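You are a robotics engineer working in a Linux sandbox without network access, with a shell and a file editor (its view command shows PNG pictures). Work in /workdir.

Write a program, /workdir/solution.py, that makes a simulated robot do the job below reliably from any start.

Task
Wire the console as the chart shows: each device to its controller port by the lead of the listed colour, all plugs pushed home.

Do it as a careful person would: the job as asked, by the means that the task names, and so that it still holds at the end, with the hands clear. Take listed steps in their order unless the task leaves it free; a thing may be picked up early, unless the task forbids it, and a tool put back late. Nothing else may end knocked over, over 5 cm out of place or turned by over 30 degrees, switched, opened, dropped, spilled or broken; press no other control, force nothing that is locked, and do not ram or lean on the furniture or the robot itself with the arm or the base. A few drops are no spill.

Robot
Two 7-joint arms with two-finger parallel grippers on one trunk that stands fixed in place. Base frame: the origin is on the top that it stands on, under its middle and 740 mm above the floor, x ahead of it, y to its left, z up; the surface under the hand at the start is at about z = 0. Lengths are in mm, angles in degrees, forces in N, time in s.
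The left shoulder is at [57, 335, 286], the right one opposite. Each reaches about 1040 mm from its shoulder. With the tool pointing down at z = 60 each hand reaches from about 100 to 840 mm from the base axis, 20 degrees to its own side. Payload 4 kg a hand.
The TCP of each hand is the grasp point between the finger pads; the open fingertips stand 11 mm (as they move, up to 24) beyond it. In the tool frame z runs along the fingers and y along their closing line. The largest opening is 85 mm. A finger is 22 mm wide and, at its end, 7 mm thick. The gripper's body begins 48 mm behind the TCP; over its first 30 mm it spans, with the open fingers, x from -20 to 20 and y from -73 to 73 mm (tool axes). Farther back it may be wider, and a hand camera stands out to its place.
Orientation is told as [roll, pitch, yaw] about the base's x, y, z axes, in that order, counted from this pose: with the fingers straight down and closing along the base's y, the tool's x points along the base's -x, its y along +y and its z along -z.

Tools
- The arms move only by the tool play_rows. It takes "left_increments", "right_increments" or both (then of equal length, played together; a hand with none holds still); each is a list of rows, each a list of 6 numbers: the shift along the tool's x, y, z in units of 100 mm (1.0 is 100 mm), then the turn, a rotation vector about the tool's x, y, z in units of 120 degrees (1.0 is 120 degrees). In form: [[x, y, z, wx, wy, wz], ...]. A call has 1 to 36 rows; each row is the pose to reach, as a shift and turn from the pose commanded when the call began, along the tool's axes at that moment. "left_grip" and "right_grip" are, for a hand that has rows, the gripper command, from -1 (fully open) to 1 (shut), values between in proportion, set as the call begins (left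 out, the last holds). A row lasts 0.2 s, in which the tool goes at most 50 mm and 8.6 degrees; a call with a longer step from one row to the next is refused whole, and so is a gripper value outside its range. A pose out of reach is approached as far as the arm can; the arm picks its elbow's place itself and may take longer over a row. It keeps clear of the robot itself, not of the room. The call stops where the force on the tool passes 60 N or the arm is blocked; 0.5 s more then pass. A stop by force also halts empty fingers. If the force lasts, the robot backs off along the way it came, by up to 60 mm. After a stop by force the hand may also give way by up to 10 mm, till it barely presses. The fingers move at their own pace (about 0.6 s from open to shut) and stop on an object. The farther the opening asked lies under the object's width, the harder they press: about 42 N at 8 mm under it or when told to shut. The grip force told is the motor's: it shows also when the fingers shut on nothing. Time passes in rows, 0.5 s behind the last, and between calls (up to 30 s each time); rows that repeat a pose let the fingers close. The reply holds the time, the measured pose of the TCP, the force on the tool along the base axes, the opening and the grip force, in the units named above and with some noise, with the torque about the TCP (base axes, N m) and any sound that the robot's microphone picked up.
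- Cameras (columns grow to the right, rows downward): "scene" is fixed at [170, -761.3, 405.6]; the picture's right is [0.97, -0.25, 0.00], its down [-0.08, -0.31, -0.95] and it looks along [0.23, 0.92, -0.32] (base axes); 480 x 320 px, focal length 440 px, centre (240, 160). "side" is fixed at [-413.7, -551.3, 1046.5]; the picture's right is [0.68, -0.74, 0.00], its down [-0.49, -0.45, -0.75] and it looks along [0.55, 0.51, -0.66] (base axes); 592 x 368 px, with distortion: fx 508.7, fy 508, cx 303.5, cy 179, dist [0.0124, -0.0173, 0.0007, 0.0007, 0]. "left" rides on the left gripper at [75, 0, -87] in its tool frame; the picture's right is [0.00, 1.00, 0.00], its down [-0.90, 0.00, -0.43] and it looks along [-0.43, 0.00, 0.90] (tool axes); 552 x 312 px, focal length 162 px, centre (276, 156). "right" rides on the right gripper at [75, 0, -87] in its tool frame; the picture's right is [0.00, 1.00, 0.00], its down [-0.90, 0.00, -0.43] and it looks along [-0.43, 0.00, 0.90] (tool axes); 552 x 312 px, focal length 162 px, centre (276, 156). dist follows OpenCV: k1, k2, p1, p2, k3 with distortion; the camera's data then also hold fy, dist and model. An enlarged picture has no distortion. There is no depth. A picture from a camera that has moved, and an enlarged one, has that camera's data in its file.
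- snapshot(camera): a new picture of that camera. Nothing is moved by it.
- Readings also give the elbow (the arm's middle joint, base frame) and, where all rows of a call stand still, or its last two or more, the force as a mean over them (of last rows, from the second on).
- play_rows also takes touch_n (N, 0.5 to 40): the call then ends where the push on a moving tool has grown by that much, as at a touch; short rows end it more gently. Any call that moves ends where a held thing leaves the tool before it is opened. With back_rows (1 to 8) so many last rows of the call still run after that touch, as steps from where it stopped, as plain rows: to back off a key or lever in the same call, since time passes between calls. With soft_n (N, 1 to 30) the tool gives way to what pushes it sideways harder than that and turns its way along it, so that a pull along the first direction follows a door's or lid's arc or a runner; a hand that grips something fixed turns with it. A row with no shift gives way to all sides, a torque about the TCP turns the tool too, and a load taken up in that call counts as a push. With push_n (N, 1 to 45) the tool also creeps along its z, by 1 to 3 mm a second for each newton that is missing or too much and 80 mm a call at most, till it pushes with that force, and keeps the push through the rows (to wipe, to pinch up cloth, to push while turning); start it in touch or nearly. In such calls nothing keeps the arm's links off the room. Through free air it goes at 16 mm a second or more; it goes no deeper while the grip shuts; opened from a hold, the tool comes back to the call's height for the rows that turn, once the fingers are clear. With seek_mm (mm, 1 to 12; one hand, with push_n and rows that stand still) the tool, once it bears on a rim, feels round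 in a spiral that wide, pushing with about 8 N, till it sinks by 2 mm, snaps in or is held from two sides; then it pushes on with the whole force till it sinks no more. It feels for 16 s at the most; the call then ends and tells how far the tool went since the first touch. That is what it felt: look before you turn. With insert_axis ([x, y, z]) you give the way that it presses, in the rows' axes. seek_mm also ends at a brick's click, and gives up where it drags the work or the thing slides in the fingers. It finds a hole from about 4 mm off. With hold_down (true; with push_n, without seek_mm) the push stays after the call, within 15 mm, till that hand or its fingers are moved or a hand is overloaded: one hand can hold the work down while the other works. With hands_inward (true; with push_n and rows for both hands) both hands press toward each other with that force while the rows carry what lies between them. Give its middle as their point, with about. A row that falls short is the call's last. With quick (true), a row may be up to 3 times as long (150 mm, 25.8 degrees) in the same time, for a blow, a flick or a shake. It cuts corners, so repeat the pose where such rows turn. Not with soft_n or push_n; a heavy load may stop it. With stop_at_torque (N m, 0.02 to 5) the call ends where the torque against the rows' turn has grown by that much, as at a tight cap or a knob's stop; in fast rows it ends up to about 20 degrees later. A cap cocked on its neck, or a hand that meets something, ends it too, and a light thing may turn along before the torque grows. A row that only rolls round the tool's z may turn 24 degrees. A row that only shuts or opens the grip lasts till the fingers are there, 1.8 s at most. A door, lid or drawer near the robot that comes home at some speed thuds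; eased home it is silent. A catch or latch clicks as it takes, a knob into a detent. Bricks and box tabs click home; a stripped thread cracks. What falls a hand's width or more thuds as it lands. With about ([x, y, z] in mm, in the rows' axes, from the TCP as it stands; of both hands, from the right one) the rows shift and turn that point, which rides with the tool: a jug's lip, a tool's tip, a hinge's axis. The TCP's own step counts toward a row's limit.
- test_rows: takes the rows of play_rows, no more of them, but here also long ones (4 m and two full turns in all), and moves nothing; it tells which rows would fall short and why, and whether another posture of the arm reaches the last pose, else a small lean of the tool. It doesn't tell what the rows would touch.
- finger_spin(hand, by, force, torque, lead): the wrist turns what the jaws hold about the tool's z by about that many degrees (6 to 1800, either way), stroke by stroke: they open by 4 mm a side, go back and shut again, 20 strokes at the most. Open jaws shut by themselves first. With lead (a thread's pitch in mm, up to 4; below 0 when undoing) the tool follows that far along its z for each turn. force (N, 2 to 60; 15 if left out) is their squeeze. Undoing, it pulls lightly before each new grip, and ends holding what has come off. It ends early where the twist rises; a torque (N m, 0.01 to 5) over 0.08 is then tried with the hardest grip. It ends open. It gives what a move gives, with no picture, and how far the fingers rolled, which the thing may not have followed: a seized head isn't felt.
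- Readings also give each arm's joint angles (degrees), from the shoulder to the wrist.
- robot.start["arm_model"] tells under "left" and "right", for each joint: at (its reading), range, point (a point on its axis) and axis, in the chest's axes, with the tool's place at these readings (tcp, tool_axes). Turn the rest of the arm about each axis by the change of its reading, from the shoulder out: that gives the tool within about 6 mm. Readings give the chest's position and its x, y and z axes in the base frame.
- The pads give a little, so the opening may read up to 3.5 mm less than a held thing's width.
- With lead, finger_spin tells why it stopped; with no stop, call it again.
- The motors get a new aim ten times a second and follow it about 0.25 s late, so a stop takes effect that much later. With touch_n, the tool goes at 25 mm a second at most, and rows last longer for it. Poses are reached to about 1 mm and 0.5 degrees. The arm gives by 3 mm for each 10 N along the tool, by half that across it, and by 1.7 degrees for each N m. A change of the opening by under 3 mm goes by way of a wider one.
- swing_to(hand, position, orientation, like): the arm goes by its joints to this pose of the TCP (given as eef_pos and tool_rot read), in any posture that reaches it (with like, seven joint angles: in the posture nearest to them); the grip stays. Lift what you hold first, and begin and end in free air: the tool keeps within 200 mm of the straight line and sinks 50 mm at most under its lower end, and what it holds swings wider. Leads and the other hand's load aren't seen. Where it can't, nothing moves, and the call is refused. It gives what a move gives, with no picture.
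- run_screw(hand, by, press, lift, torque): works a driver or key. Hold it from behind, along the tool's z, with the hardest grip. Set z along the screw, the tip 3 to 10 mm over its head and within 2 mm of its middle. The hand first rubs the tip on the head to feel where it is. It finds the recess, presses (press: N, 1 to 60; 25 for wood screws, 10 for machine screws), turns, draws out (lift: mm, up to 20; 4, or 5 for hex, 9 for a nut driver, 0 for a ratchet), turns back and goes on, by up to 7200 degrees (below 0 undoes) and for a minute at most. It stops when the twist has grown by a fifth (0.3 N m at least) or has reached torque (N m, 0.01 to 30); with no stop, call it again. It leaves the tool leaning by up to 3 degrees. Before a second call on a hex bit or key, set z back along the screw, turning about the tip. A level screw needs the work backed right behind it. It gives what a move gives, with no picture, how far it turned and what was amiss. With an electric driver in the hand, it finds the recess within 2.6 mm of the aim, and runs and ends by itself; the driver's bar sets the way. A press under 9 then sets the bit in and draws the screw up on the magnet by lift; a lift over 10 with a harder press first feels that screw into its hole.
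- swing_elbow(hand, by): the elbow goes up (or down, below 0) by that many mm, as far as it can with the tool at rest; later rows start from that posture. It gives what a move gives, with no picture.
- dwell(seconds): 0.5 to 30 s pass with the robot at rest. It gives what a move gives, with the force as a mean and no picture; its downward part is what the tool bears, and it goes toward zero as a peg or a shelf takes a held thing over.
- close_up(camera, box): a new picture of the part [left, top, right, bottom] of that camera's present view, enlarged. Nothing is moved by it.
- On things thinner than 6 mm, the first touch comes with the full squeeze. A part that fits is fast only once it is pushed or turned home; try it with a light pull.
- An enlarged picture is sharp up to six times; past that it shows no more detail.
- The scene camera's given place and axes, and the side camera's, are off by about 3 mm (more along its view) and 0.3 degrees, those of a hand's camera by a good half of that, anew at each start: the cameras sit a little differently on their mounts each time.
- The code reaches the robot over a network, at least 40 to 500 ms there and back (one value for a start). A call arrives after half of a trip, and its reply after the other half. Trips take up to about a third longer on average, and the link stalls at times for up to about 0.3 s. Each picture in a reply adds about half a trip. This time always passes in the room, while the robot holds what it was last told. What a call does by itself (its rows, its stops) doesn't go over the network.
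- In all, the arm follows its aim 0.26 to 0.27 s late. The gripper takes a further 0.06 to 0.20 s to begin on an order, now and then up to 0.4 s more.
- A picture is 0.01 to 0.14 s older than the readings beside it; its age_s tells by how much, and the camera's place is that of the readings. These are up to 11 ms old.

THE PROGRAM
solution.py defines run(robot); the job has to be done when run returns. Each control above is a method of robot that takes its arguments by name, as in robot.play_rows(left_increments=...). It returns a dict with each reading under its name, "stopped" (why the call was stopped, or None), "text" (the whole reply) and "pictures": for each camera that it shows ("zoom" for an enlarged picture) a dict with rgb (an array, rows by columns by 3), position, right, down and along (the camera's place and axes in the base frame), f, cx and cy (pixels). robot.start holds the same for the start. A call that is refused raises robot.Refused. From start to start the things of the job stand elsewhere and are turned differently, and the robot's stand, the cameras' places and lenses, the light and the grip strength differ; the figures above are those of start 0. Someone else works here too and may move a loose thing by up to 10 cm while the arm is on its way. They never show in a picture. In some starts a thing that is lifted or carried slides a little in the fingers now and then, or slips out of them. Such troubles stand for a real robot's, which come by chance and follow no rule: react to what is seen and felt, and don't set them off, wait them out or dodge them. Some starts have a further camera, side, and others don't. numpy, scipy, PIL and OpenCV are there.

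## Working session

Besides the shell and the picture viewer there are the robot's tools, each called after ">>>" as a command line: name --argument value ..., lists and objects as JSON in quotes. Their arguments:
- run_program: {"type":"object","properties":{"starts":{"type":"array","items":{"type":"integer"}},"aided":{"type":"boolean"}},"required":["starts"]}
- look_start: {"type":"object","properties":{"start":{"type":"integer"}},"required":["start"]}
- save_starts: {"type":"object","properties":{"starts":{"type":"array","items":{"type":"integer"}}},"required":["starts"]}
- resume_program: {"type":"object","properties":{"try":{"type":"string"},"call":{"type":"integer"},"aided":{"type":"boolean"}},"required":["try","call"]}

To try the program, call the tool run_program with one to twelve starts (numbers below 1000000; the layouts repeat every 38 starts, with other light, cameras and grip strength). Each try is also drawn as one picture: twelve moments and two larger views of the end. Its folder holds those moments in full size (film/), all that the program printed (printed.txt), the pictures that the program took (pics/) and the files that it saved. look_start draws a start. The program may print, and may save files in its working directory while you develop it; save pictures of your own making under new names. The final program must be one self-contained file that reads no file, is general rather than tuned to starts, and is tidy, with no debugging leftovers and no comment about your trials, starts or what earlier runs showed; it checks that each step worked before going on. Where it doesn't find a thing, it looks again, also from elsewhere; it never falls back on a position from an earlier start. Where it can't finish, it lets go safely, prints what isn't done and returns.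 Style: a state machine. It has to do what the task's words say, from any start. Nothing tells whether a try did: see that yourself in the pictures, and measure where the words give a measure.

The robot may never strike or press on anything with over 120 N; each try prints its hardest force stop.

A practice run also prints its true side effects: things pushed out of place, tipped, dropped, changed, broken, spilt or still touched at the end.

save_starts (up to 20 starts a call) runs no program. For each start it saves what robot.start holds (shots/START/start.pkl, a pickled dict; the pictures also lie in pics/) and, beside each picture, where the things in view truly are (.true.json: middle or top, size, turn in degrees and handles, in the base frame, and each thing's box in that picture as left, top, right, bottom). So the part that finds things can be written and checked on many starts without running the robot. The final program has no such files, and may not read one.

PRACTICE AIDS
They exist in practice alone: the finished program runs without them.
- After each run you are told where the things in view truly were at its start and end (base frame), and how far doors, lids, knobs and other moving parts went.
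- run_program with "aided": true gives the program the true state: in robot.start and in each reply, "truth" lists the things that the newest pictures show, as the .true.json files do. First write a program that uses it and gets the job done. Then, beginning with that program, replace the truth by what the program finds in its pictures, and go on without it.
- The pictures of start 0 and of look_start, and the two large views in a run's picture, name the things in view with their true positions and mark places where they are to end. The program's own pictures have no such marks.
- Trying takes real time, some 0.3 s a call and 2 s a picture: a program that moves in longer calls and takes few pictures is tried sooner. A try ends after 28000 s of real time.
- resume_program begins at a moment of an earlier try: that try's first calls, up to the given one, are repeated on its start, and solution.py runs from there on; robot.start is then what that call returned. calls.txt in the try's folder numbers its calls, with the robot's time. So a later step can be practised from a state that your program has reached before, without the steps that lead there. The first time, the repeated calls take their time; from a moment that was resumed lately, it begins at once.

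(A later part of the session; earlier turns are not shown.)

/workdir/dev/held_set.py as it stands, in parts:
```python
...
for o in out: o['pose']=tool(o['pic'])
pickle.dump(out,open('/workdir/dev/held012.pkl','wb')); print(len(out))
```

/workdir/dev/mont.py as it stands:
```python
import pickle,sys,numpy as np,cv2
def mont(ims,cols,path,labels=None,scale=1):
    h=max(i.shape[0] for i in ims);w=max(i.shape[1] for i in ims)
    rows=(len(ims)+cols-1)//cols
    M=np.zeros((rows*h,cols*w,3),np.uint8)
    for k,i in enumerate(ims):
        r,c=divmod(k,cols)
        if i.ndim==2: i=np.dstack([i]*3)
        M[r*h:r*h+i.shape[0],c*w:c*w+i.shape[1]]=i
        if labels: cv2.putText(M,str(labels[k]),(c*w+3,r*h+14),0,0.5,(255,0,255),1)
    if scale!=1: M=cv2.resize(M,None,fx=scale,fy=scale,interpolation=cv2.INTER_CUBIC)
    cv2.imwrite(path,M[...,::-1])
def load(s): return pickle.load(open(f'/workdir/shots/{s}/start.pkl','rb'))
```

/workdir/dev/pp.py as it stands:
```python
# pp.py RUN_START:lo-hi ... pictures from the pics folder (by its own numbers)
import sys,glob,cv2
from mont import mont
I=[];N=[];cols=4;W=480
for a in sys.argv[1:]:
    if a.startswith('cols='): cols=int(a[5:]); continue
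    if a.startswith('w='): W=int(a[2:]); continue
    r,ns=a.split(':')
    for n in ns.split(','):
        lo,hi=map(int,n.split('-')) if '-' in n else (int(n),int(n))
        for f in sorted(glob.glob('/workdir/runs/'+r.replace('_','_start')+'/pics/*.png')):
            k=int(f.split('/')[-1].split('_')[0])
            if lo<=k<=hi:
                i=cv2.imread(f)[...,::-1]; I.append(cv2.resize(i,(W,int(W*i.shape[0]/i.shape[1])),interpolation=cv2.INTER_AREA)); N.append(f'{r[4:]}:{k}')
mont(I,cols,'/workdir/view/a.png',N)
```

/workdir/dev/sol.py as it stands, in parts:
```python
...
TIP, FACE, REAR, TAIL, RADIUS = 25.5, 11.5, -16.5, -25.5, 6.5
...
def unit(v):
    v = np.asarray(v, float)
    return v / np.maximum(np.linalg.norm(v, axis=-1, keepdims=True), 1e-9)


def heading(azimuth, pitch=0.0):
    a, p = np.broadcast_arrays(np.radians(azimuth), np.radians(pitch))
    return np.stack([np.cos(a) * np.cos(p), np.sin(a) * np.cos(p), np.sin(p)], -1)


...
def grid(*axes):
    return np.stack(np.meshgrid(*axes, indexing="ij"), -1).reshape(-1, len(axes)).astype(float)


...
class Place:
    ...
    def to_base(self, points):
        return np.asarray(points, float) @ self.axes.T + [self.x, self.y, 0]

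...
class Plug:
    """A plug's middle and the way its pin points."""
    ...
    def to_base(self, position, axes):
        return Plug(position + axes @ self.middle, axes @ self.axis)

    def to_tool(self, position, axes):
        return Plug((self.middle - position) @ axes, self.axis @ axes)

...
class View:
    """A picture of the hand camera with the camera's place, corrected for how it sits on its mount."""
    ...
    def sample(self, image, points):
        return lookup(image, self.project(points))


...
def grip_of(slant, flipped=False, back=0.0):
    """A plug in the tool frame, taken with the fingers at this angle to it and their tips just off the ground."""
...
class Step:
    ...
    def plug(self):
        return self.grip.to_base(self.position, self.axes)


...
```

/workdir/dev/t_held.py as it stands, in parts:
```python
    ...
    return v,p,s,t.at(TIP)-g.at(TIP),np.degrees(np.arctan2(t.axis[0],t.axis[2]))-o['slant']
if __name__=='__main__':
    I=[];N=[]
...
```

View /workdir/view/a.png

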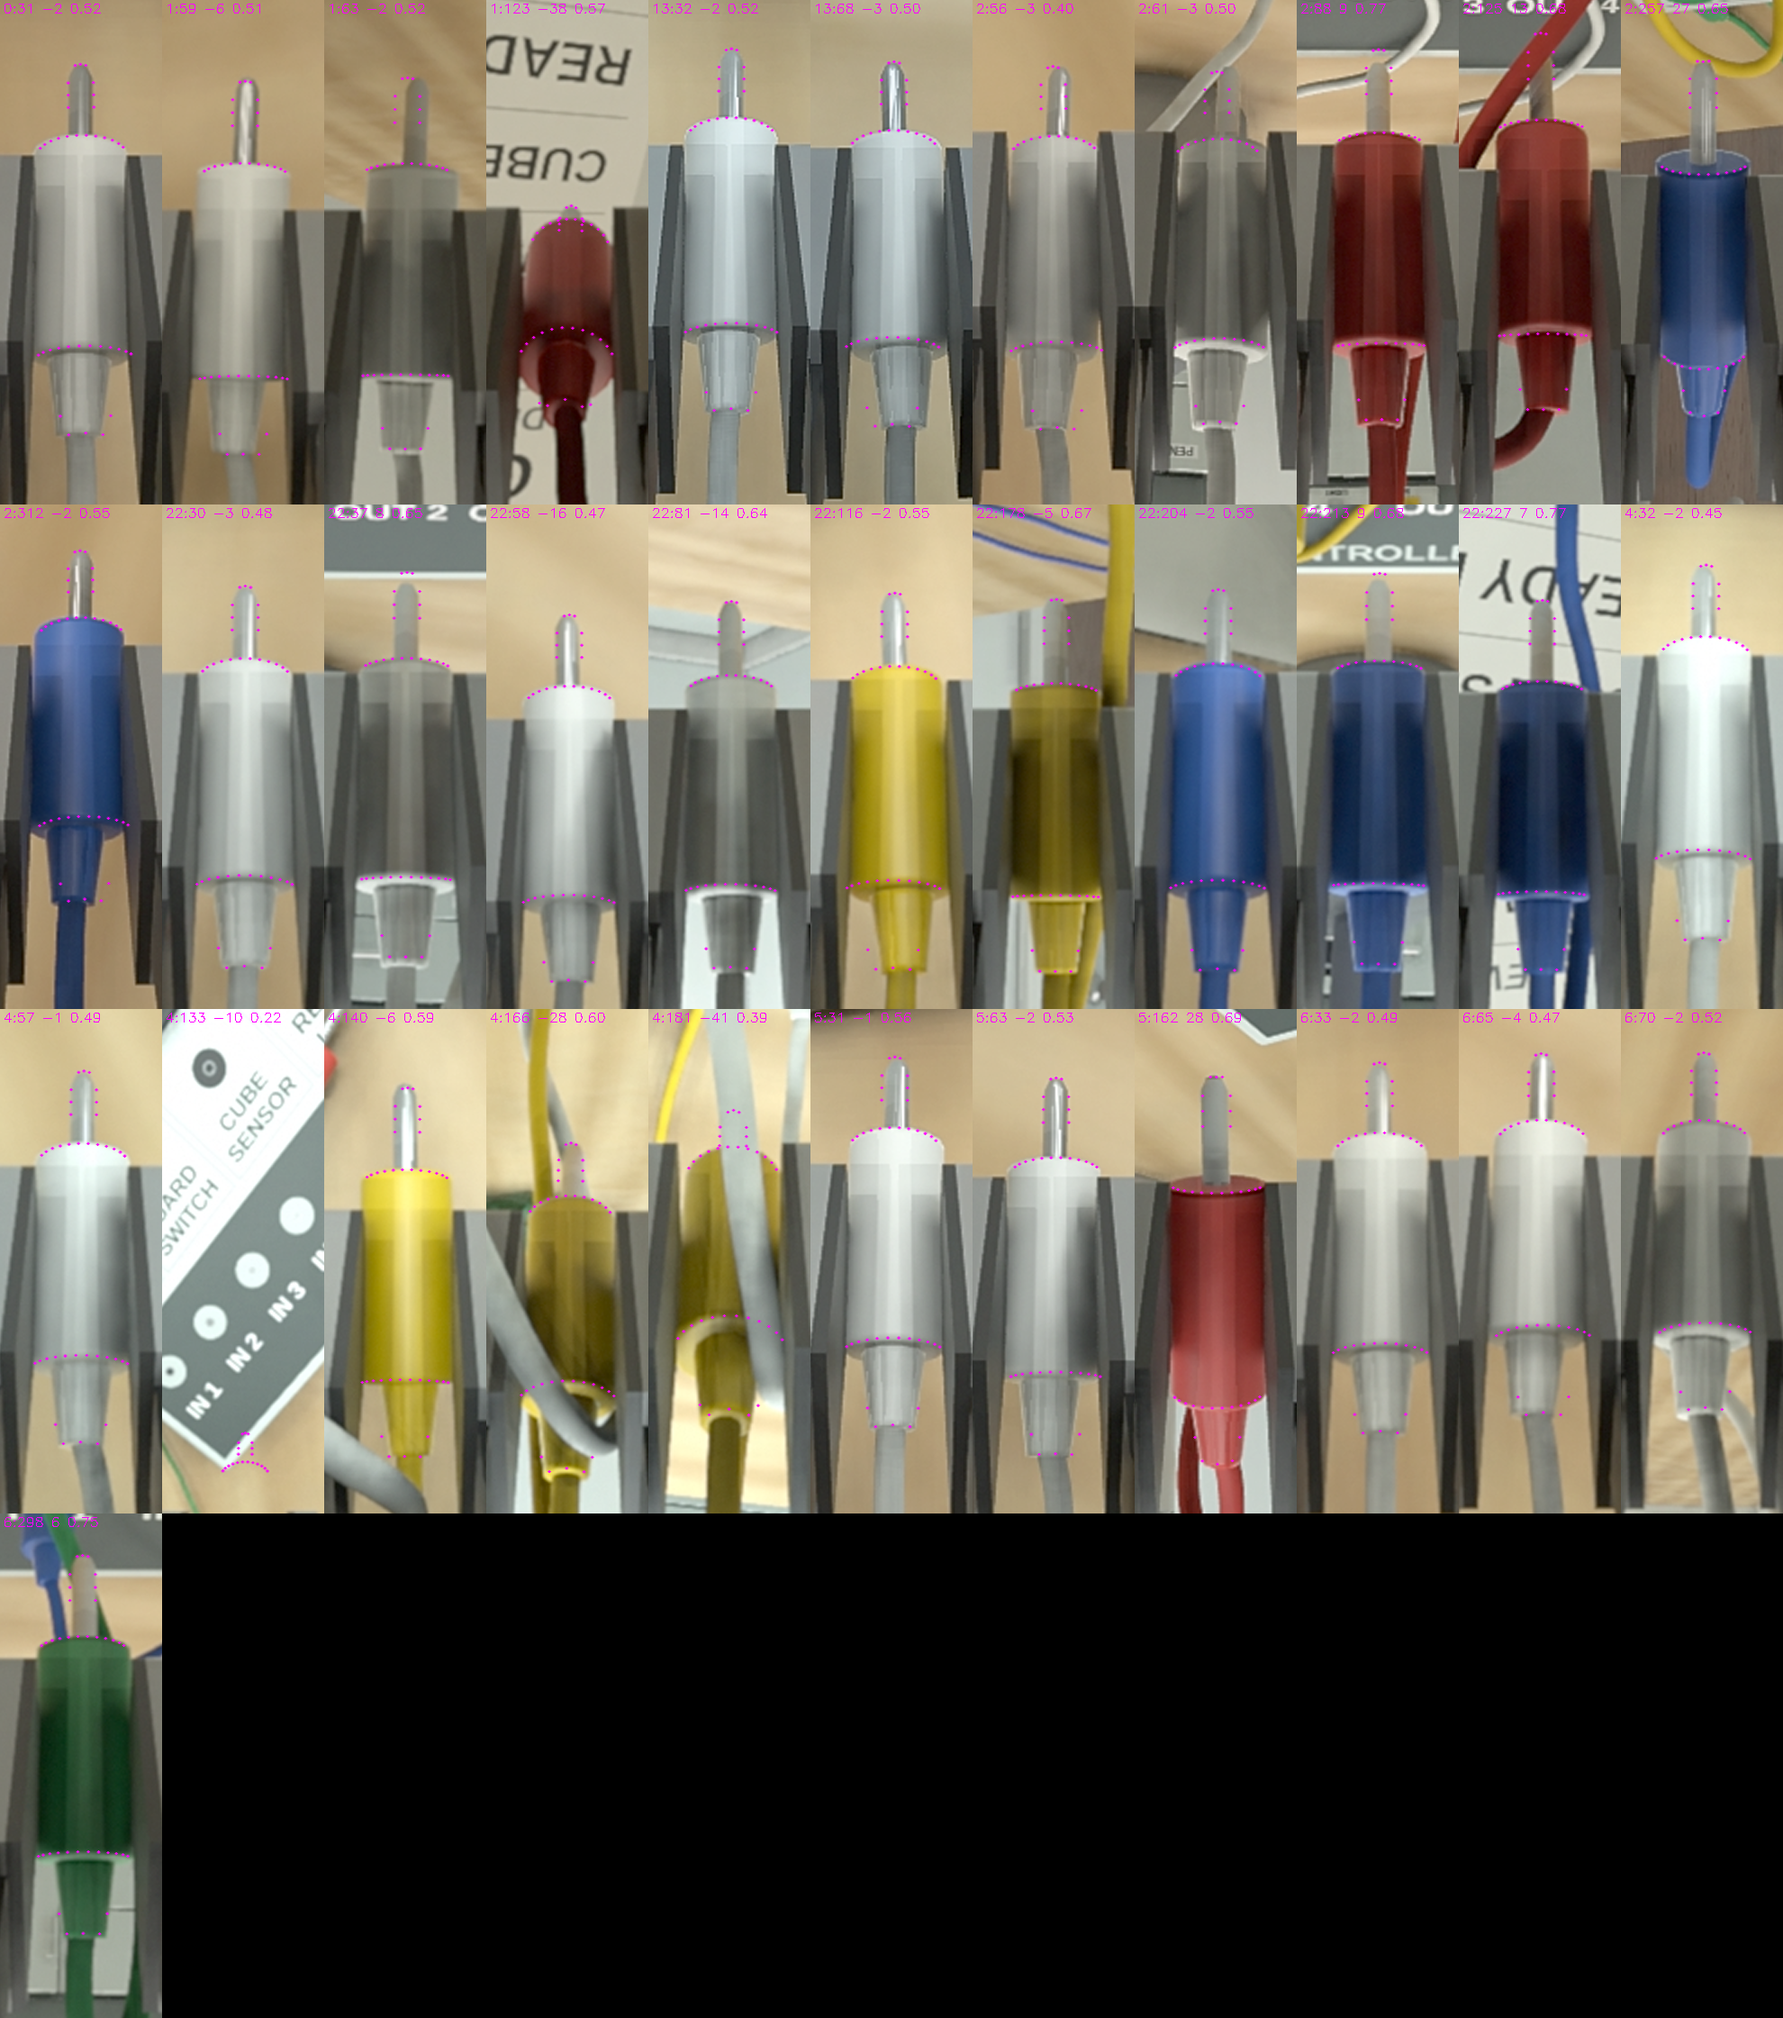

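```bash
cd /workdir/dev; python3 - <<'EOF'
from lib import *
H=pickle.load(open('held012.pkl','rb'))
I=[];N=[]
for o in H:
    if (o['run'].endswith('t2') and 235<o['n']<275) or (o['run'].endswith('t5') and 140<o['n']<175):
        print(o['run'],o['n'],o['kind'],o['col'],o['slant'],o.get('old'),o['res'],o['file'][-14:])
EOF
sed -n '/\[24[0-9]\]/,/\[257\]/p' ../runs/012_start2/printed.txt | cut -c1-260; echo; sed -n '/\[15[0-9]\]/,/\[162\]/p' ../runs/012_start5/printed.txt | cut -c1-260
```

```text
012_start2 240 lift blue 50 None  s/316_zoom.png
012_start2 248 hover blue 50 gauge 0.7 [-2.2  0.7  0.9] -2 depth 3.8 [-2.6 -6.2] 0.9 False s/331_zoom.png
012_start2 251 aim blue 50 ring [-0.4 -0.3] depth 3.8 [-2.6 -6.2] 0.9 False s/334_zoom.png
012_start2 257 hover blue 50 gauge 0.63 [  7.   -0.6 -13.2] 27 depth 14.9 [-0.9 -1.5] 3.8 True s/340_zoom.png
012_start2 274 lift blue 35 None  s/362_zoom.png
012_start5 145 lift red 42 None  s/192_zoom.png
012_start5 153 hover red 42 gauge 0.73 [-0.8 -1.   1.8] -2 depth 7.4 [-0.5  5. ] 1.4 False s/207_zoom.png
012_start5 156 aim red 42 ring [-0.4 -0.1] depth 7.4 [-0.5  5. ] 1.4 False s/210_zoom.png
012_start5 162 hover red 42 gauge 0.68 [  5.4  -0.3 -13.2] 29 depth 16.2 [-1.2  0.5] 4.4 True s/218_zoom.png
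   [240] close_up
   landing CUBE SENSOR [-240.  -20.] -166
   [241] t=609.5 (14) swing l [561.7, 371.6, 308.7] F [-0.3, -0.5, -0.1] w 12.7 q [-7, 28, -1, 70, -2, 83, 126]
   [242] t=612.3 (7) swing l [548.9, 360.6, 423.6] F [0.2, -0.4, 0.1] w 12.7 q [9, 10, -3, 81, 26, 73, 112]
   [243] t=615.2 (6) swing l [536.1, 350.0, 448.9] F [-0.2, 0.7, -0.2] w 12.7 q [18, 2, -7, 99, 51, 64, 98]
   [244] t=619.1 (10) swing l [357.1, 374.1, 448.1] F [-0.5, 1.2, -0.5] w 12.7 q [56, 11, 33, 90, 37, 107, 61]
   [245] t=621.4 (5) swing l [357.0, 374.9, 363.7] F [-0.5, -0.7, -0.1] w 12.7 q [54, 15, 32, 102, 34, 95, 53]
   [246] t=624.2 (6) swing l [364.6, 133.9, 168.7] F [0.5, -0.7, 0.1] w 12.7 q [72, 39, 13, 102, 32, 74, 36]
   side -15 cost 171
   [247] close_up
   rings 3
   [248] close_up
   gauge 0.7 [-2.2  0.7  0.9] -2
   [249] t=627.0 (3) play_ l [364.7, 133.8, 122.7] F [0.6, -0.7, 0.0] w 12.7 q [71, 44, 12, 104, 32, 68, 33]
   [250] t=629.1 (7) play_ l [364.8, 133.0, 93.5] F [0.3, 0.1, -1.0] w 12.7 q [70, 47, 12, 104, 32, 65, 31]
   [251] close_up
   ring [-0.4 -0.3]
   [252] t=630.8 (4) play_ l [364.9, 132.0, 90.5] F [-0.5, 0.8, -0.2] w 12.7 q [70, 48, 12, 104, 32, 65, 31]
   [253] t=648.4 (191) play_ l [371.2, 132.2, 83.2] F [-1.8, 3.9, 8.1] w 12.7 q [69, 49, 11, 103, 32, 65, 30] the left tool went since the first touch: [6.3, 0.7, -3.4]
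   depth 3.8 [-2.6 -6.2] 0.9 False
   [254] close_up
   [255] t=650.5 (7) play_ l [370.2, 129.1, 103.0] F [0.6, -0.8, 0.0] w 12.7 q [69, 46, 11, 103, 32, 67, 32]
   [256] t=651.9 (3) play_ l [364.9, 129.8, 164.9] F [-1.5, 0.0, 0.0] w 12.7 q [69, 38, 10, 103, 32, 74, 35]
   [257] close_up

   [150] t=323.6 (8) swing l [354.7, -85.6, 179.5] F [0.0, -0.1, 0.4] w 12.8 q [40, 36, 14, 99, -58, 65, -53]
   [151] t=325.8 (7) swing l [312.0, 49.6, 170.0] F [0.3, 0.2, 0.1] w 12.8 q [30, 26, 20, 123, -58, 63, -34]
   side 150 cost 35
   [152] close_up
   rings 3
   [153] close_up
   gauge 0.73 [-0.8 -1.   1.8] -2
   [154] t=327.7 (4) play_ l [312.5, 49.1, 128.5] F [1.1, 0.3, 0.2] w 12.8 q [30, 31, 18, 124, -63, 58, -28]
   [155] t=329.5 (6) play_ l [312.2, 49.0, 97.3] F [-0.4, -0.3, 0.0] w 12.8 q [29, 36, 18, 125, -67, 56, -22]
   [156] close_up
   ring [-0.4 -0.1]
   [157] t=330.7 (3) play_ l [313.7, 48.9, 94.0] F [-0.8, 0.3, -0.6] w 12.8 q [29, 37, 18, 125, -68, 56, -21]
   [158] t=348.2 (52) play_ l [318.6, 47.1, 83.1] F [-1.7, 1.7, 6.9] w 12.8 q [28, 39, 16, 123, -67, 56, -21] the left tool went since the first touch: [5.0, -2.3, -6.1]
   depth 7.4 [-0.5  5. ] 1.4 False
   [159] close_up
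   [160] t=349.8 (4) play_ l [318.7, 45.6, 103.8] F [-0.3, 0.5, 0.5] w 12.8 q [29, 36, 17, 122, -64, 57, -25]
   [161] t=351.1 (4) play_ l [315.1, 48.6, 170.4] F [0.4, 0.3, -0.6] w 12.8 q [31, 26, 19, 122, -57, 62, -36]
   [162] close_up
```

```bash
cd /workdir/dev; python3 pp.py 012_2:316,331,334,337,340 012_5:192,207,210,213,218 cols=5 w=400
```

```text
(no output)
```

View /workdir/view/a.png

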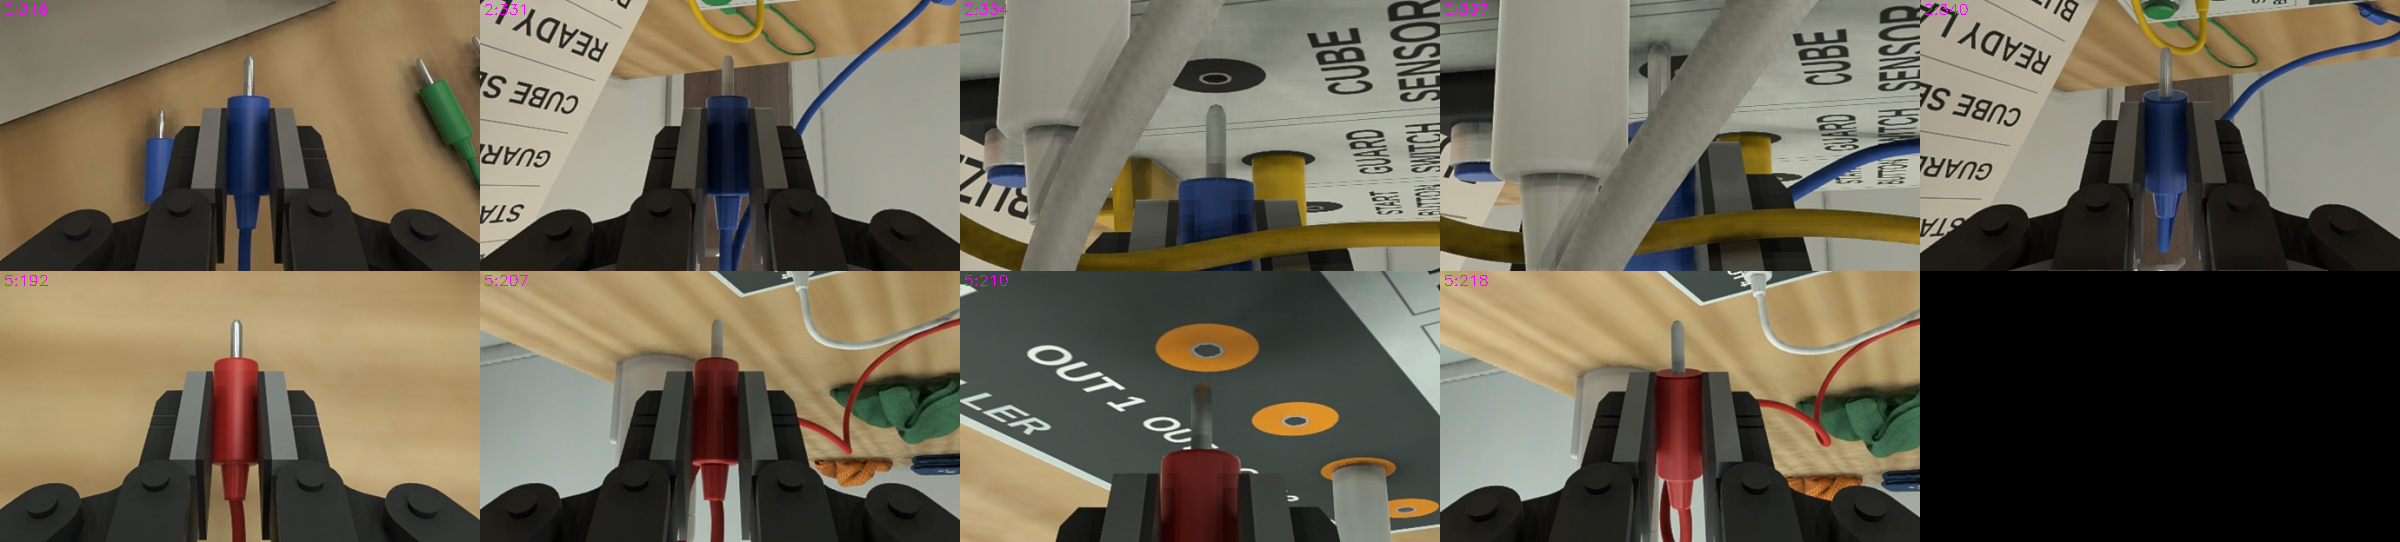

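```bash
cd /workdir; python3 - <<'EOF'
import re,glob,numpy as np
for d in sorted(glob.glob('runs/01[012]_start*')):
    out=[]
    T=open(d+'/printed.txt').read().split('\n')
    for i,l in enumerate(T):
        m=re.match(r'   \[(\d+)\] t=([\d.]+) \((\d+)\) (\w+) l \[(.*?)\] F \[(.*?)\] w ([\d.]+) q \[.*?\](.*)',l)
        if m:
            F=np.array(eval(m[6])); p=np.array(eval(m[5])); rest=m[8]
            if (np.linalg.norm(F)>3 and 'first touch' not in rest and p[2]>110) or re.search('heard: (?!snap)|left the|slip|fell',rest): out.append(f"{m[1]}{m[4][0]} z{p[2]:.0f} F{np.linalg.norm(F):.0f} w{m[7]} {rest[:50]}")
        if 'slipped' in l: out.append('SLIP')
    last=[l for l in T if ' t=' in l][-1]
    print(d[5:],re.search(r'\[\d+\] t=[\d.]+',last)[0],' ; '.join(out)[:700])
EOF
python3 - <<'EOF'
import re,glob,numpy as np,collections
C=collections.Counter();K=collections.Counter()
for d in sorted(glob.glob('/workdir/runs/012_start*')):
    for l in open(d+'/printed.txt'):
        m=re.match(r'   \[(\d+)\] t=([\d.]+) \((\d+)\) (\w+) l(.*)',l)
        if m: k=m[4]+('_push' if 'first touch' in l else ''); C[k]+=int(m[3])+.0; K[k]+=1
print(C,K)
EOF
```

```text
010_start1 [235] t=428.2 
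010_start10 [239] t=467.3 
010_start13 [255] t=489.2 
010_start6 [209] t=419.0 
011_start0 [227] t=572.0 
011_start1 [203] t=487.9 
011_start10 [316] t=726.7 
011_start13 [253] t=586.1 
011_start22 [157] t=404.6 
011_start4 [417] t=1244.5 
011_start6 [228] t=599.6 
011_start8 [309] t=732.0 
012_start0 [389] t=820.7 121p z100 F1 w12.8  heard: pop ; 260s z349 F4 w12.7 
012_start1 [341] t=769.6 105p z100 F2 w12.9  heard: pop ; 223p z99 F0 w12.6  heard: pop
012_start13 [367] t=799.5 138p z100 F0 w12.7  heard: pop
012_start2 [325] t=837.2 118p z99 F1 w12.9  heard: pop
012_start22 [335] t=757.3 
012_start4 [232] t=674.8 110p z100 F1 w2.8  heard: pop ; 111p z176 F1 w2.8  heard: pop ; SLIP ; 114s z279 F14 w2.8  ; 115s z281 F16 w2.8  ; 116s z282 F13 w2.8  ; 117s z268 F13 w2.8  ; 141s z449 F1 w12.6  heard: pop
012_start5 [340] t=779.3 121p z100 F1 w13.0  heard: pop
012_start6 [319] t=800.3 114p z100 F0 w13.0  heard: pop
Counter({'swing': 6667.0, 'play_': 3987.0, 'play__push': 2272.0}) Counter({'play_': 988, 'swing': 785, 'play__push': 77})
```

```bash
cd /workdir/dev; cat > t_held2.py <<'EOF'
from lib import *
import sol,sys
H=[o for o in pickle.load(open('/workdir/dev/held012.pkl','rb')) if o['kind']!='aim']
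def mk(rim,near=66):
    return np.vstack([np.c_[points, np.full(len(points), weight / len(points))] for weight, points in (
    (0.30, grid((FACE - 0.1,), (rim,), np.linspace(-near, near, 12), (1,), (0.1,))),
    (0.30, grid((REAR + 0.1,), (rim,), np.linspace(-near, near, 12), (-1,), (0.1,))),
    (0.12, grid((19, 21, 23), (1.75,), (-90, 90), (0,), (1,))),
    (0.13, grid((TIP-0.1,), (0.9,), (-70, 0, 70), (1,), (0,))),
    (0.10, grid((-23,), (3.0,), (-90, 90), (0,), (1,))),
    (0.05, grid((TAIL,), (2.6,), (-50, 0, 50), (-1,), (0,))))])
E=mk(6.2,70)
def edge_scores(view, middles, axes, reach):
    side = unit(np.cross(axes, middles - view.position))
    own_axes = np.stack([axes, np.cross(axes, side), side], 1)
    along, out, angle, normal_along, normal_out, weight = E.T
    profile = [view.sample(view.tones, middles[:, None] + (heading(angle)[:, [2, 0, 1]] * (out + step * normal_out)[:, None]
                                                    + np.outer(along + step * normal_along, [1, 0, 0])) @ own_axes)
        for step in reach*np.array([-3,-1,1,3])]
    before,at,after = np.linalg.norm(np.diff(profile,axis=0), axis=-1)
    return at / (at + before + after + 0.12) @ weight
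def fit_held(view, plug, hinge, turns=np.arange(-45, 76, 3)):
    sight = unit(plug.middle - view.position)
    moves, best = np.array([np.cross(hinge, sight), sight, hinge]), np.zeros(4)
    coarse = grid(np.arange(-10, 10.1, 0.5), np.arange(-6, 7, 3), (-0.5, 0, 0.5), turns)
    fine = grid(*[np.arange(-2, 3)] * 4) * [0.3, 1.5, 0.25, 1.5]
    for changes, reach in ((coarse, 0.5), (fine, 0.3), (fine, 0.25), (fine / 2, 0.25), (fine / 4, 0.25)):
        tries = best + changes
        turn = np.radians(tries[:, 3:])
        plugs = Plug(plug.middle + tries[:, :3] @ moves, plug.axis * np.cos(turn) + np.cross(hinge, plug.axis) * np.sin(turn))
        scores = edge_scores(view, plugs.middle, plugs.axis, reach) - tries ** 2 @ [0, 1e-3, 0, 1e-5]
        best = tries[scores.argmax()]
    return plugs[scores.argmax()], float(scores.max())
def fit(o,**k):
    v=View(o['pic'],o['mount'],np.full(3,200.)); g=grip_of(o['slant'],back=o['back'])
    p,s=fit_held(v,g.to_base(*o['pose']),o['pose'][1][:,1],**k); t=p.to_tool(*o['pose'])
    return v,p,s,t.at(TIP)-g.at(TIP),np.degrees(np.arctan2(t.axis[0],t.axis[2]))-o['slant'],g
if __name__=='__main__':
    R={}
    for o in H:
        v,p,s,d,a,g=fit(o)
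        fw=d@[g.axis[2],0,-g.axis[0]]
        R.setdefault((o['run'][9:],o['take'],o['col'],o['slant']),[]).append(f"{o['kind'][0]}{o['n']} {s:.2f} a{a:+.0f} f{fw:+.1f} t{d@g.axis:+.1f}"+(' '+o['res'].split('[')[1].split()[0]+o['res'][-5:] if o['res'] else ''))
    for k,v in R.items(): print(*k,' | '.join(v))
EOF
time python3 t_held2.py
```

```text
0 25 white 35 l31 0.37 a-1 f+0.2 t-0.7 | h39 0.39 a-2 f-1.1 t-0.2 0.8 True
0 55 white 50 l61 0.42 a-1 f-1.3 t+1.2 | h65 0.47 a-1 f-2.4 t+1.7 0.1 True
0 93 red 35 l99 0.45 a-1 f-0.0 t-0.9 | h108 0.49 a-1 f-1.6 t-0.1 -0.5 True
0 116 red 35 h128 0.49 a-0 f-2.5 t+0.3 0.4 True
0 140 red 35 l146 0.41 a-2 f-0.9 t+1.5 | h151 0.42 a-0 f-1.9 t+2.4 0.1 True
0 184 yellow 35 l190 0.37 a-2 f-0.1 t-0.6 | h200 0.41 a-2 f-1.9 t+0.4 0.2 True
0 212 yellow 42 l218 0.40 a-1 f-0.7 t+0.6 | h224 0.50 a-0 f-1.8 t+1.2 -0.2 True
0 239 blue 35 l245 0.41 a-1 f-0.8 t-1.1 | h274 0.49 a-0 f-2.7 t-0.2 -0.8 True
0 285 blue 35 l291 0.41 a-2 f-0.2 t+0.0 | h298 0.49 a+0 f-2.4 t+1.6 -0. True
0 313 green 35 l319 0.41 a-2 f+0.7 t-1.0 | h350 0.50 a+0 f-1.1 t+0.4 -1.4 True
0 362 green 42 l368 0.48 a-1 f-0.0 t+0.3 | h375 0.49 a+2 f-1.3 t+1.5 0.4 True
1 24 white 35 l30 0.40 a-1 f+0.7 t+0.1 | h37 0.39 a-2 f-1.8 t+1.2 -0.1 True
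1 53 white 50 l59 0.37 a-3 f-1.4 t+0.8 | h63 0.39 a-2 f-3.0 t+1.3 -1.1 True
1 77 red 35 l83 0.42 a-1 f+0.7 t+1.8 | h92 0.44 a-2 f-1.7 t+2.8 -1. True
1 100 red 35 h113 0.40 a-1 f+0.9 t-1.6 1.4False | h123 0.33 a+1 f-1.6 t+3.2 8.1False | h138 0.35 a+27 f+13.6 t+6.8 -1.4False
1 160 red 35 l166 0.41 a-1 f-1.4 t+1.6 | h175 0.46 a-0 f-1.9 t+1.8 0.6 True
1 217 red 35 h230 0.37 a-2 f-2.5 t-0.5 0.1 True
1 260 red 35 l266 0.39 a+0 f-0.8 t+0.1 | h271 0.44 a+0 f-2.7 t+1.0 -1.3 True
13 26 white 35 l32 0.39 a-1 f+1.2 t+1.0 | h47 0.44 a-2 f-0.6 t+1.7 0.9 True
13 62 white 35 l68 0.37 a-2 f+0.4 t-0.5 | h71 0.38 a-3 f+0.6 t-0.6 1.9 True
13 88 red 35 l94 0.46 a-1 f-0.0 t+3.0 | h125 0.51 a+1 f-0.4 t+3.5 -0.1 True
13 133 red 35 h146 0.50 a-2 f-2.0 t-0.4 3.1 True
13 159 red 35 l165 0.42 a-3 f+1.5 t-1.7 | h172 0.46 a-2 f-0.7 t-0.4 -0.4 True
13 187 yellow 35 l193 0.36 a-1 f+3.8 t+0.5 | h200 0.47 a-2 f-0.4 t+2.8 0.8 True
13 211 yellow 42 l217 0.44 a-1 f-0.2 t-0.4 | h224 0.50 a+1 f-1.8 t+0.6 -1.5 True
13 240 blue 35 l246 0.41 a-2 f+1.0 t+2.4 | h262 0.51 a-1 f-0.9 t+3.4 1.7 True
13 273 blue 35 l279 0.36 a-2 f-1.0 t-1.1 | h286 0.45 a-2 f-1.2 t-1.0 -0.9 True
13 307 green 30 l313 0.43 a-2 f-0.8 t+2.4 | h331 0.50 a-0 f-1.1 t+2.9 0.9 True
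13 342 green 42 l348 0.43 a-3 f-0.2 t-1.0 | h355 0.47 a-4 f-1.2 t-0.7 -0.6 True
2 25 white 35 l31 0.39 a-1 f+1.4 t-2.4 | h38 0.41 a-0 f-1.0 t-1.1 1.4 True
2 50 white 35 l56 0.31 a-2 f-0.5 t-3.7 | h61 0.33 a+19 f+2.8 t-1.9 2.6 True
2 75 red 35 l81 0.41 a+1 f-1.4 t-0.3 | h88 0.52 a-0 f+0.1 t-1.3 -2.1False | h99 0.45 a+4 f+0.7 t-0.9 -1.9 True
2 112 red 35 h125 0.45 a+2 f-0.2 t+1.1 0.5False | h136 0.50 a+4 f+0.6 t+1.0 1.8 True
2 157 red 35 l163 0.42 a-1 f+1.1 t-4.3 | h168 0.47 a-0 f-1.3 t-3.0 0.8 True
2 184 yellow 35 l190 0.37 a+0 f+0.5 t-0.3 | h197 0.43 a-0 f-0.7 t+0.3 -0.9 True
2 208 yellow 35 l214 0.39 a-1 f+0.8 t+0.2 | h220 0.48 a+1 f-0.7 t+1.4 -0.3 True
2 234 blue 50 l240 0.42 a-1 f-1.1 t-1.8 | h248 0.50 a-1 f-2.8 t-1.3 -2.6False | h257 0.43 a+27 f+12.1 t-4.9 -0.9 True
2 268 blue 35 l274 0.40 a-1 f-0.2 t-0.8 | h281 0.51 a-0 f-2.3 t+0.3 -0.9 True
2 306 blue 35 l312 0.34 a-1 f-1.3 t+1.7 | h318 0.44 a-3 f+0.2 t+0.5
22 24 white 35 l30 0.35 a-3 f+2.2 t-1.9 | h37 0.44 a+4 f+0.9 t+0.3 -1.3 True
22 52 white 50 l58 0.31 a-15 f-2.4 t-2.6 | h67 0.40 a-15 f-3.2 t-2.3 3.2False | h81 0.43 a-13 f-2.0 t-2.2 1. True
22 110 yellow 35 l116 0.35 a-0 f-1.2 t-0.0 | h127 0.46 a-2 f-2.7 t+0.3 0.5 True
22 167 yellow 50 l173 0.43 a-2 f-1.6 t-1.7 | h178 0.44 a-2 f-3.8 t-1.3 -3.4 True
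22 198 blue 35 l204 0.35 a-1 f+0.7 t-1.6 | h213 0.43 a+10 f+2.8 t-0.0 0.9False | h227 0.46 a+8 f+2.5 t-0.2 1.1 True
22 258 blue 50 l264 0.44 a+0 f-0.8 t-0.9 | h269 0.47 a+0 f-1.4 t-0.4 1.1 True
22 283 green 35 l289 0.38 a-1 f+0.8 t-1.2 | h295 0.45 a+2 f-0.2 t-0.2 -0.5 True
22 307 green 50 l313 0.44 a+0 f-0.3 t+0.5 | h321 0.51 a+3 f-0.6 t+0.9
4 26 white 35 l32 0.34 a-0 f+0.5 t-0.3 | h39 0.41 a-1 f-0.8 t+0.3 1.1 True
4 51 white 35 l57 0.36 a+0 f+2.5 t-0.3 | h61 0.40 a+1 f-0.4 t+1.3 -1.1 True
4 76 red 35 l82 0.35 a-1 f-1.8 t+1.4 | h91 0.41 a-2 f-0.9 t+0.8 0.8 True
4 128 red 35 l133 0.13 a-19 f-4.9 t+7.0
4 134 yellow 50 l140 0.38 a-3 f-3.2 t+0.5 | h152 0.41 a-1 f-3.2 t+1.3 -3.5False | h166 0.35 a-20 f-10.9 t-4.9 -4.8False | h181 0.23 a-41 f-19.2 t-11.2 5.9False
4 224 blue 35 l230 0.41 a+2 f+0.9 t-0.9
5 25 white 35 l31 0.40 a+0 f+0.7 t+2.0 | h43 0.45 a-2 f+0.3 t+1.8 3.4 True
5 57 white 42 l63 0.41 a-1 f+0.0 t-1.8 | h76 0.50 a-1 f-1.9 t-0.9 -2.7 True
5 91 red 35 l97 0.43 a-1 f-1.3 t+2.7 | h108 0.49 a-1 f-1.0 t+2.5 -0.5 True
5 116 red 35 h128 0.44 a-3 f-3.9 t+0.0 -0.2 True
5 139 red 42 l145 0.47 a-1 f+0.3 t-0.5 | h153 0.49 a-1 f-1.8 t+0.3 -0.5False | h162 0.42 a+13 f+6.4 t-3.6 -1.2 True
5 172 red 35 l178 0.41 a-2 f+1.7 t-1.4 | h183 0.49 a-1 f-1.2 t+0.3 -1.2 True
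5 197 yellow 35 l203 0.38 a-1 f+0.1 t+1.1 | h210 0.43 a+0 f-1.9 t+2.5 -0.2 True
5 221 yellow 35 l227 0.42 a-2 f-0.2 t-2.6 | h234 0.51 a+0 f-2.6 t-1.0 -1.2 True
5 254 blue 35 l260 0.42 a-1 f+0.6 t+1.5 | h279 0.47 a-1 f-1.2 t+2.4 1. True
5 292 blue 30 l298 0.42 a-1 f+1.1 t-2.2 | h306 0.48 a+2 f-2.1 t+0.3 -1.6 True
5 322 green 35 l328 0.42 a-1 f+1.3 t+0.6 | h336 0.52 a+0 f-0.4 t+1.8
6 27 white 35 l33 0.34 a-0 f+0.8 t+0.3 | h46 0.40 a+1 f-0.6 t+1.3 0.2 True
6 59 white 35 l65 0.32 a-4 f+1.0 t+0.7 | h70 0.34 a-1 f-1.5 t+2.7 -0.5 True
6 89 red 35 l95 0.39 a-0 f+0.3 t+1.2 | h101 0.40 a-2 f-0.9 t+1.4 -0.3 True
6 109 red 35 h121 0.44 a+4 f+0.7 t+3.2 0.9 True
6 138 red 42 l144 0.40 a-2 f-0.9 t+1.1 | h149 0.46 a-1 f-2.9 t+2.1 -0.8 True
6 163 yellow 35 l169 0.39 a-1 f+0.1 t+1.7 | h176 0.40 a-2 f-1.1 t+2.4 0.9 True
6 187 yellow 35 l193 0.40 a-0 f-0.5 t-1.4 | h200 0.42 a+1 f-2.2 t-0.4 -3.5 True
6 219 blue 35 l225 0.41 a+1 f+1.2 t+1.1 | h231 0.47 a+4 f+0.4 t+2.4 -1.9 True
6 247 blue 42 l253 0.39 a-2 f-0.3 t-1.7 | h261 0.47 a+3 f-0.2 t-0.7 -3.4 True
6 277 green 35 l283 0.35 a-0 f-1.7 t+0.2 | h298 0.47 a+7 f+1.4 t+1.0 -2.7 True
6 310 green 35 l316 0.39 a-1 f+0.8 t-0.1
real	1m36.820s
user	1m46.845s
sys	0m13.377s
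```

```bash
cd /workdir; python3 - <<'EOF'
import re,glob,numpy as np
rows=[];touch=[]
for d in sorted(glob.glob('runs/012_start*')):
    T=open(d+'/printed.txt').read().split('\n'); t0=0
    for i,l in enumerate(T):
        m=re.match(r'   \[(\d+)\] t=([\d.]+) \((\d+)\) (\w+) l \[(.*?)\] F \[(.*?)\] w ([\d.]+) q \[.*?\](.*)',l)
        if m:
            if 'first touch' in m[8]:
                g=eval(re.search(r'\[.*?\]',m[8])[0]); dep=next(x for x in T[i:] if 'depth' in x).split()
                rows.append(f"{d[14:]}:{m[1]} {float(m[2])-t0:.0f}s first@{float(dep[1])+g[2]:.1f} lat{np.hypot(*g[:2]):.1f} end{dep[1]} F{eval(m[6])[2]:.0f}{'' if dep[-1]=='True' else ' FAIL'}")
            elif m[8].strip() and 'heard' not in m[8]: touch.append(f"{d[14:]}:{m[1]} F{m[6]} {m[8][:70]}")
            t0=float(m[2])
print(' | '.join(rows)); print('\n'.join(touch[:14]))
EOF
```

```text
0:44 5s first@5.9 lat2.0 end13.4 F1 | 0:70 4s first@-0.6 lat1.6 end13.9 F0 | 0:113 4s first@-0.2 lat0.3 end13.9 F1 | 0:133 12s first@6.7 lat1.5 end14.6 F1 | 0:161 5s first@5.7 lat2.1 end13.6 F1 | 0:205 5s first@5.9 lat1.6 end13.5 F0 | 0:229 5s first@6.0 lat1.6 end13.6 F1 | 0:279 7s first@-1.9 lat1.3 end13.4 F1 | 0:303 5s first@6.7 lat1.1 end13.9 F0 | 0:355 6s first@-1.0 lat1.3 end13.8 F1 | 0:380 5s first@6.4 lat1.0 end13.8 F1 | 1:42 5s first@6.4 lat1.4 end15.1 F1 | 1:68 6s first@6.4 lat1.6 end18.1 F1 | 1:97 5s first@7.0 lat0.6 end14.6 F0 | 1:119 14s first@-1.6 lat1.5 end15.7 F2 FAIL | 1:134 6s first@10.2 lat7.1 end23.9 F2 FAIL | 1:148 19s first@29.8 lat6.6 end29.8 F10 FAIL | 1:180 5s first@6.6 lat1.3 end14.3 F1 | 1:235 5s first@6.4 lat1.6 end14.2 F0 | 1:276 7s first@7.2 lat1.0 end14.5 F2 | 13:52 5s first@6.4 lat0.7 end18.4 F2 | 13:76 6s first@6.4 lat1.9 end17.2 F1 | 13:130 5s first@7.6 lat0.8 end15.4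 F1 | 13:151 6s first@3.9 lat2.2 end19.0 F1 | 13:177 5s first@7.3 lat0.7 end16.9 F2 | 13:205 6s first@5.8 lat1.7 end19.3 F2 | 13:229 15s first@-0.8 lat2.0 end17.4 F2 | 13:267 6s first@5.5 lat2.2 end19.2 F0 | 13:296 5s first@7.5 lat0.9 end14.1 F2 | 13:336 5s first@6.0 lat1.5 end18.2 F1 | 13:360 5s first@5.6 lat0.4 end14.4 F2 | 2:43 5s first@6.0 lat2.0 end13.7 F1 | 2:66 6s first@0.6 lat3.6 end15.4 F1 | 2:95 7s first@-0.5 lat1.9 end9.8 F1 FAIL | 2:109 4s first@-0.6 lat0.5 end14.4 F-0 | 2:132 4s first@-0.1 lat0.6 end7.6 F0 FAIL | 2:148 4s first@1.3 lat1.1 end15.1 F2 | 2:173 5s first@5.8 lat1.2 end13.1 F1 | 2:202 6s first@6.5 lat1.2 end13.8 F1 | 2:225 5s first@6.2 lat1.3 end13.7 F1 | 2:253 18s first@0.4 lat6.3 end3.8 F8 FAIL | 2:286 5s first@0.1 lat1.3 end14.9 F2 | 22:44 9s first@-0.4 lat4.5 end15.1 F0 | 22:77 8s first@3.8 lat1.5 end8.9 F1 FAIL | 22:92 5s first@7.3 lat1.8 end14.4 F0 | 22:132 5s first@6.9 lat1.4 end14.9 F0 | 22:188 12s first@0.3 lat3.8 end13.7 F4 | 22:223 5s first@0.9 lat1.7 end9.6 F0 FAIL | 22:237 4s first@-1.6 lat1.8 end11.6 F3 | 22:274 6s first@5.2 lat1.6 end14.7 F0 | 22:300 5s first@-0.2 lat1.4 end14.5 F0 | 4:44 5s first@6.5 lat1.4 end14.0 F1 | 4:66 4s first@0.6 lat0.5 end14.6 F1 | 4:101 4s first@1.4 lat1.3 end14.8 F0 | 4:162 8s first@23.0 lat1.7 end49.5 F20 FAIL | 4:177 21s first@44.9 lat6.5 end45.9 F8 FAIL | 4:191 20s first@44.4 lat6.9 end65.2 F1 FAIL | 5:48 5s first@1.5 lat2.5 end18.3 F1 | 5:81 14s first@0.1 lat3.3 end17.0 F1 | 5:113 6s first@5.2 lat1.2 end18.2 F0 | 5:133 6s first@6.4 lat0.6 end21.1 F2 | 5:158 18s first@1.3 lat5.5 end7.4 F7 FAIL | 5:188 5s first@6.3 lat0.4 end16.2 F0 | 5:215 7s first@-0.9 lat1.3 end18.9 F1 | 5:244 8s first@-0.8 lat1.9 end15.4 F0 | 5:284 6s first@5.4 lat1.1 end18.6 F1 | 5:311 14s first@7.8 lat0.5 end16.4 F1 | 6:51 5s first@6.4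 lat1.0 end17.7 F0 | 6:75 6s first@3.3 lat0.4 end16.1 F2 | 6:106 6s first@4.3 lat1.3 end16.9 F3 | 6:131 6s first@4.4 lat1.7 end19.0 F1 | 6:154 5s first@0.2 lat0.7 end16.6 F2 | 6:181 5s first@5.6 lat1.3 end19.1 F2 | 6:210 15s first@0.2 lat3.7 end16.9 F0 | 6:241 7s first@-1.9 lat2.0 end17.4 F1 | 6:266 10s first@-0.6 lat2.9 end16.0 F1 | 6:304 10s first@-0.2 lat2.5 end17.1 F1
0:156 F-1.1, 0.6, 0.7  stopped in row 5 (left hand): the force on the tool changed by as muc
1:155 F0.4, -0.2, -0.3  stopped in row 8 (left hand): the force on the tool changed by as muc
1:213 F1.5, 0.2, -0.2  stopped in row 6 (left hand): the force on the tool changed by as muc
13:291 F-0.9, 1.2, 1.1  stopped in row 5 (left hand): the force on the tool changed by as muc
2:104 F-0.3, -0.6, 0.4  stopped in row 5 (left hand): the force on the tool changed by as muc
2:143 F0.8, -0.2, 0.9  stopped in row 5 (left hand): the force on the tool changed by as muc
2:262 F0.2, -0.1, 1.1  stopped in row 6 (left hand): the force on the tool changed by as muc
2:324 F0.8, 0.3, 0.6  stopped in row 5 (left hand): the force on the tool changed by as muc
22:72 F0.0, -0.8, 0.7  stopped in row 5 (left hand): the force on the tool changed by as muc
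22:87 F0.6, 0.0, 1.7  stopped in row 5 (left hand): the force on the tool changed by as muc
22:183 F0.5, 0.0, 0.8  stopped in row 5 (left hand): the force on the tool changed by as muc
22:232 F-0.5, -0.5, 1.4  stopped in row 5 (left hand): the force on the tool changed by as muc
4:96 F-0.8, 0.6, 1.1  stopped in row 5 (left hand): the force on the tool changed by as muc
4:198 F-0.6, 0.2, 1.7  stopped in row 2 (left hand): the force on the tool changed by as muc
```

```bash
cd /workdir/dev; ls ../runs/012_start0/pics | grep png | tail -4; python3 pp.py 012_0:495-520 011_8:300-330 cols=3 w=552; grep -n "pop\|console\|Setback" ../runs/012_start4/printed.txt | cut -c1-100
```

```text
487_zoom.png
495_zoom.png
496_zoom.png
498_zoom.png
25:   console 0.67 5 0.3
95:   console 0.68 5 0.3
145:   [110] t=299.2 (9) play_ l [420.0, 51.0, 100.1] F [0.4, -0.5, -0.1] w 2.8 q [27, 34, 16, 120, 
146:   [111] t=300.8 (6) play_ l [418.6, 51.6, 176.4] F [-0.4, 0.6, -0.7] w 2.8 q [30, 24, 19, 117, 
147:Setback in 'pull_out': the red plug slipped out of the fingers.
159:Setback in 'approach': a swing ended early: None.
171:Setback in 'take': the red plug isn't where it was seen.
187:   [141] t=414.0 (65) swing l [187.4, 491.8, 449.1] F [0.9, 0.3, 0.2] w 12.6 q [-155, 48, -116, 
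258:Setback in 'push': the plug didn't go home in GUARD SWITCH.
274:Setback in 'take': the hand was stopped on its way to the plug.
285:Setback in 'take': the hand was stopped on its way to the plug.
296:Setback in 'take': the hand was stopped on its way to the plug.
```

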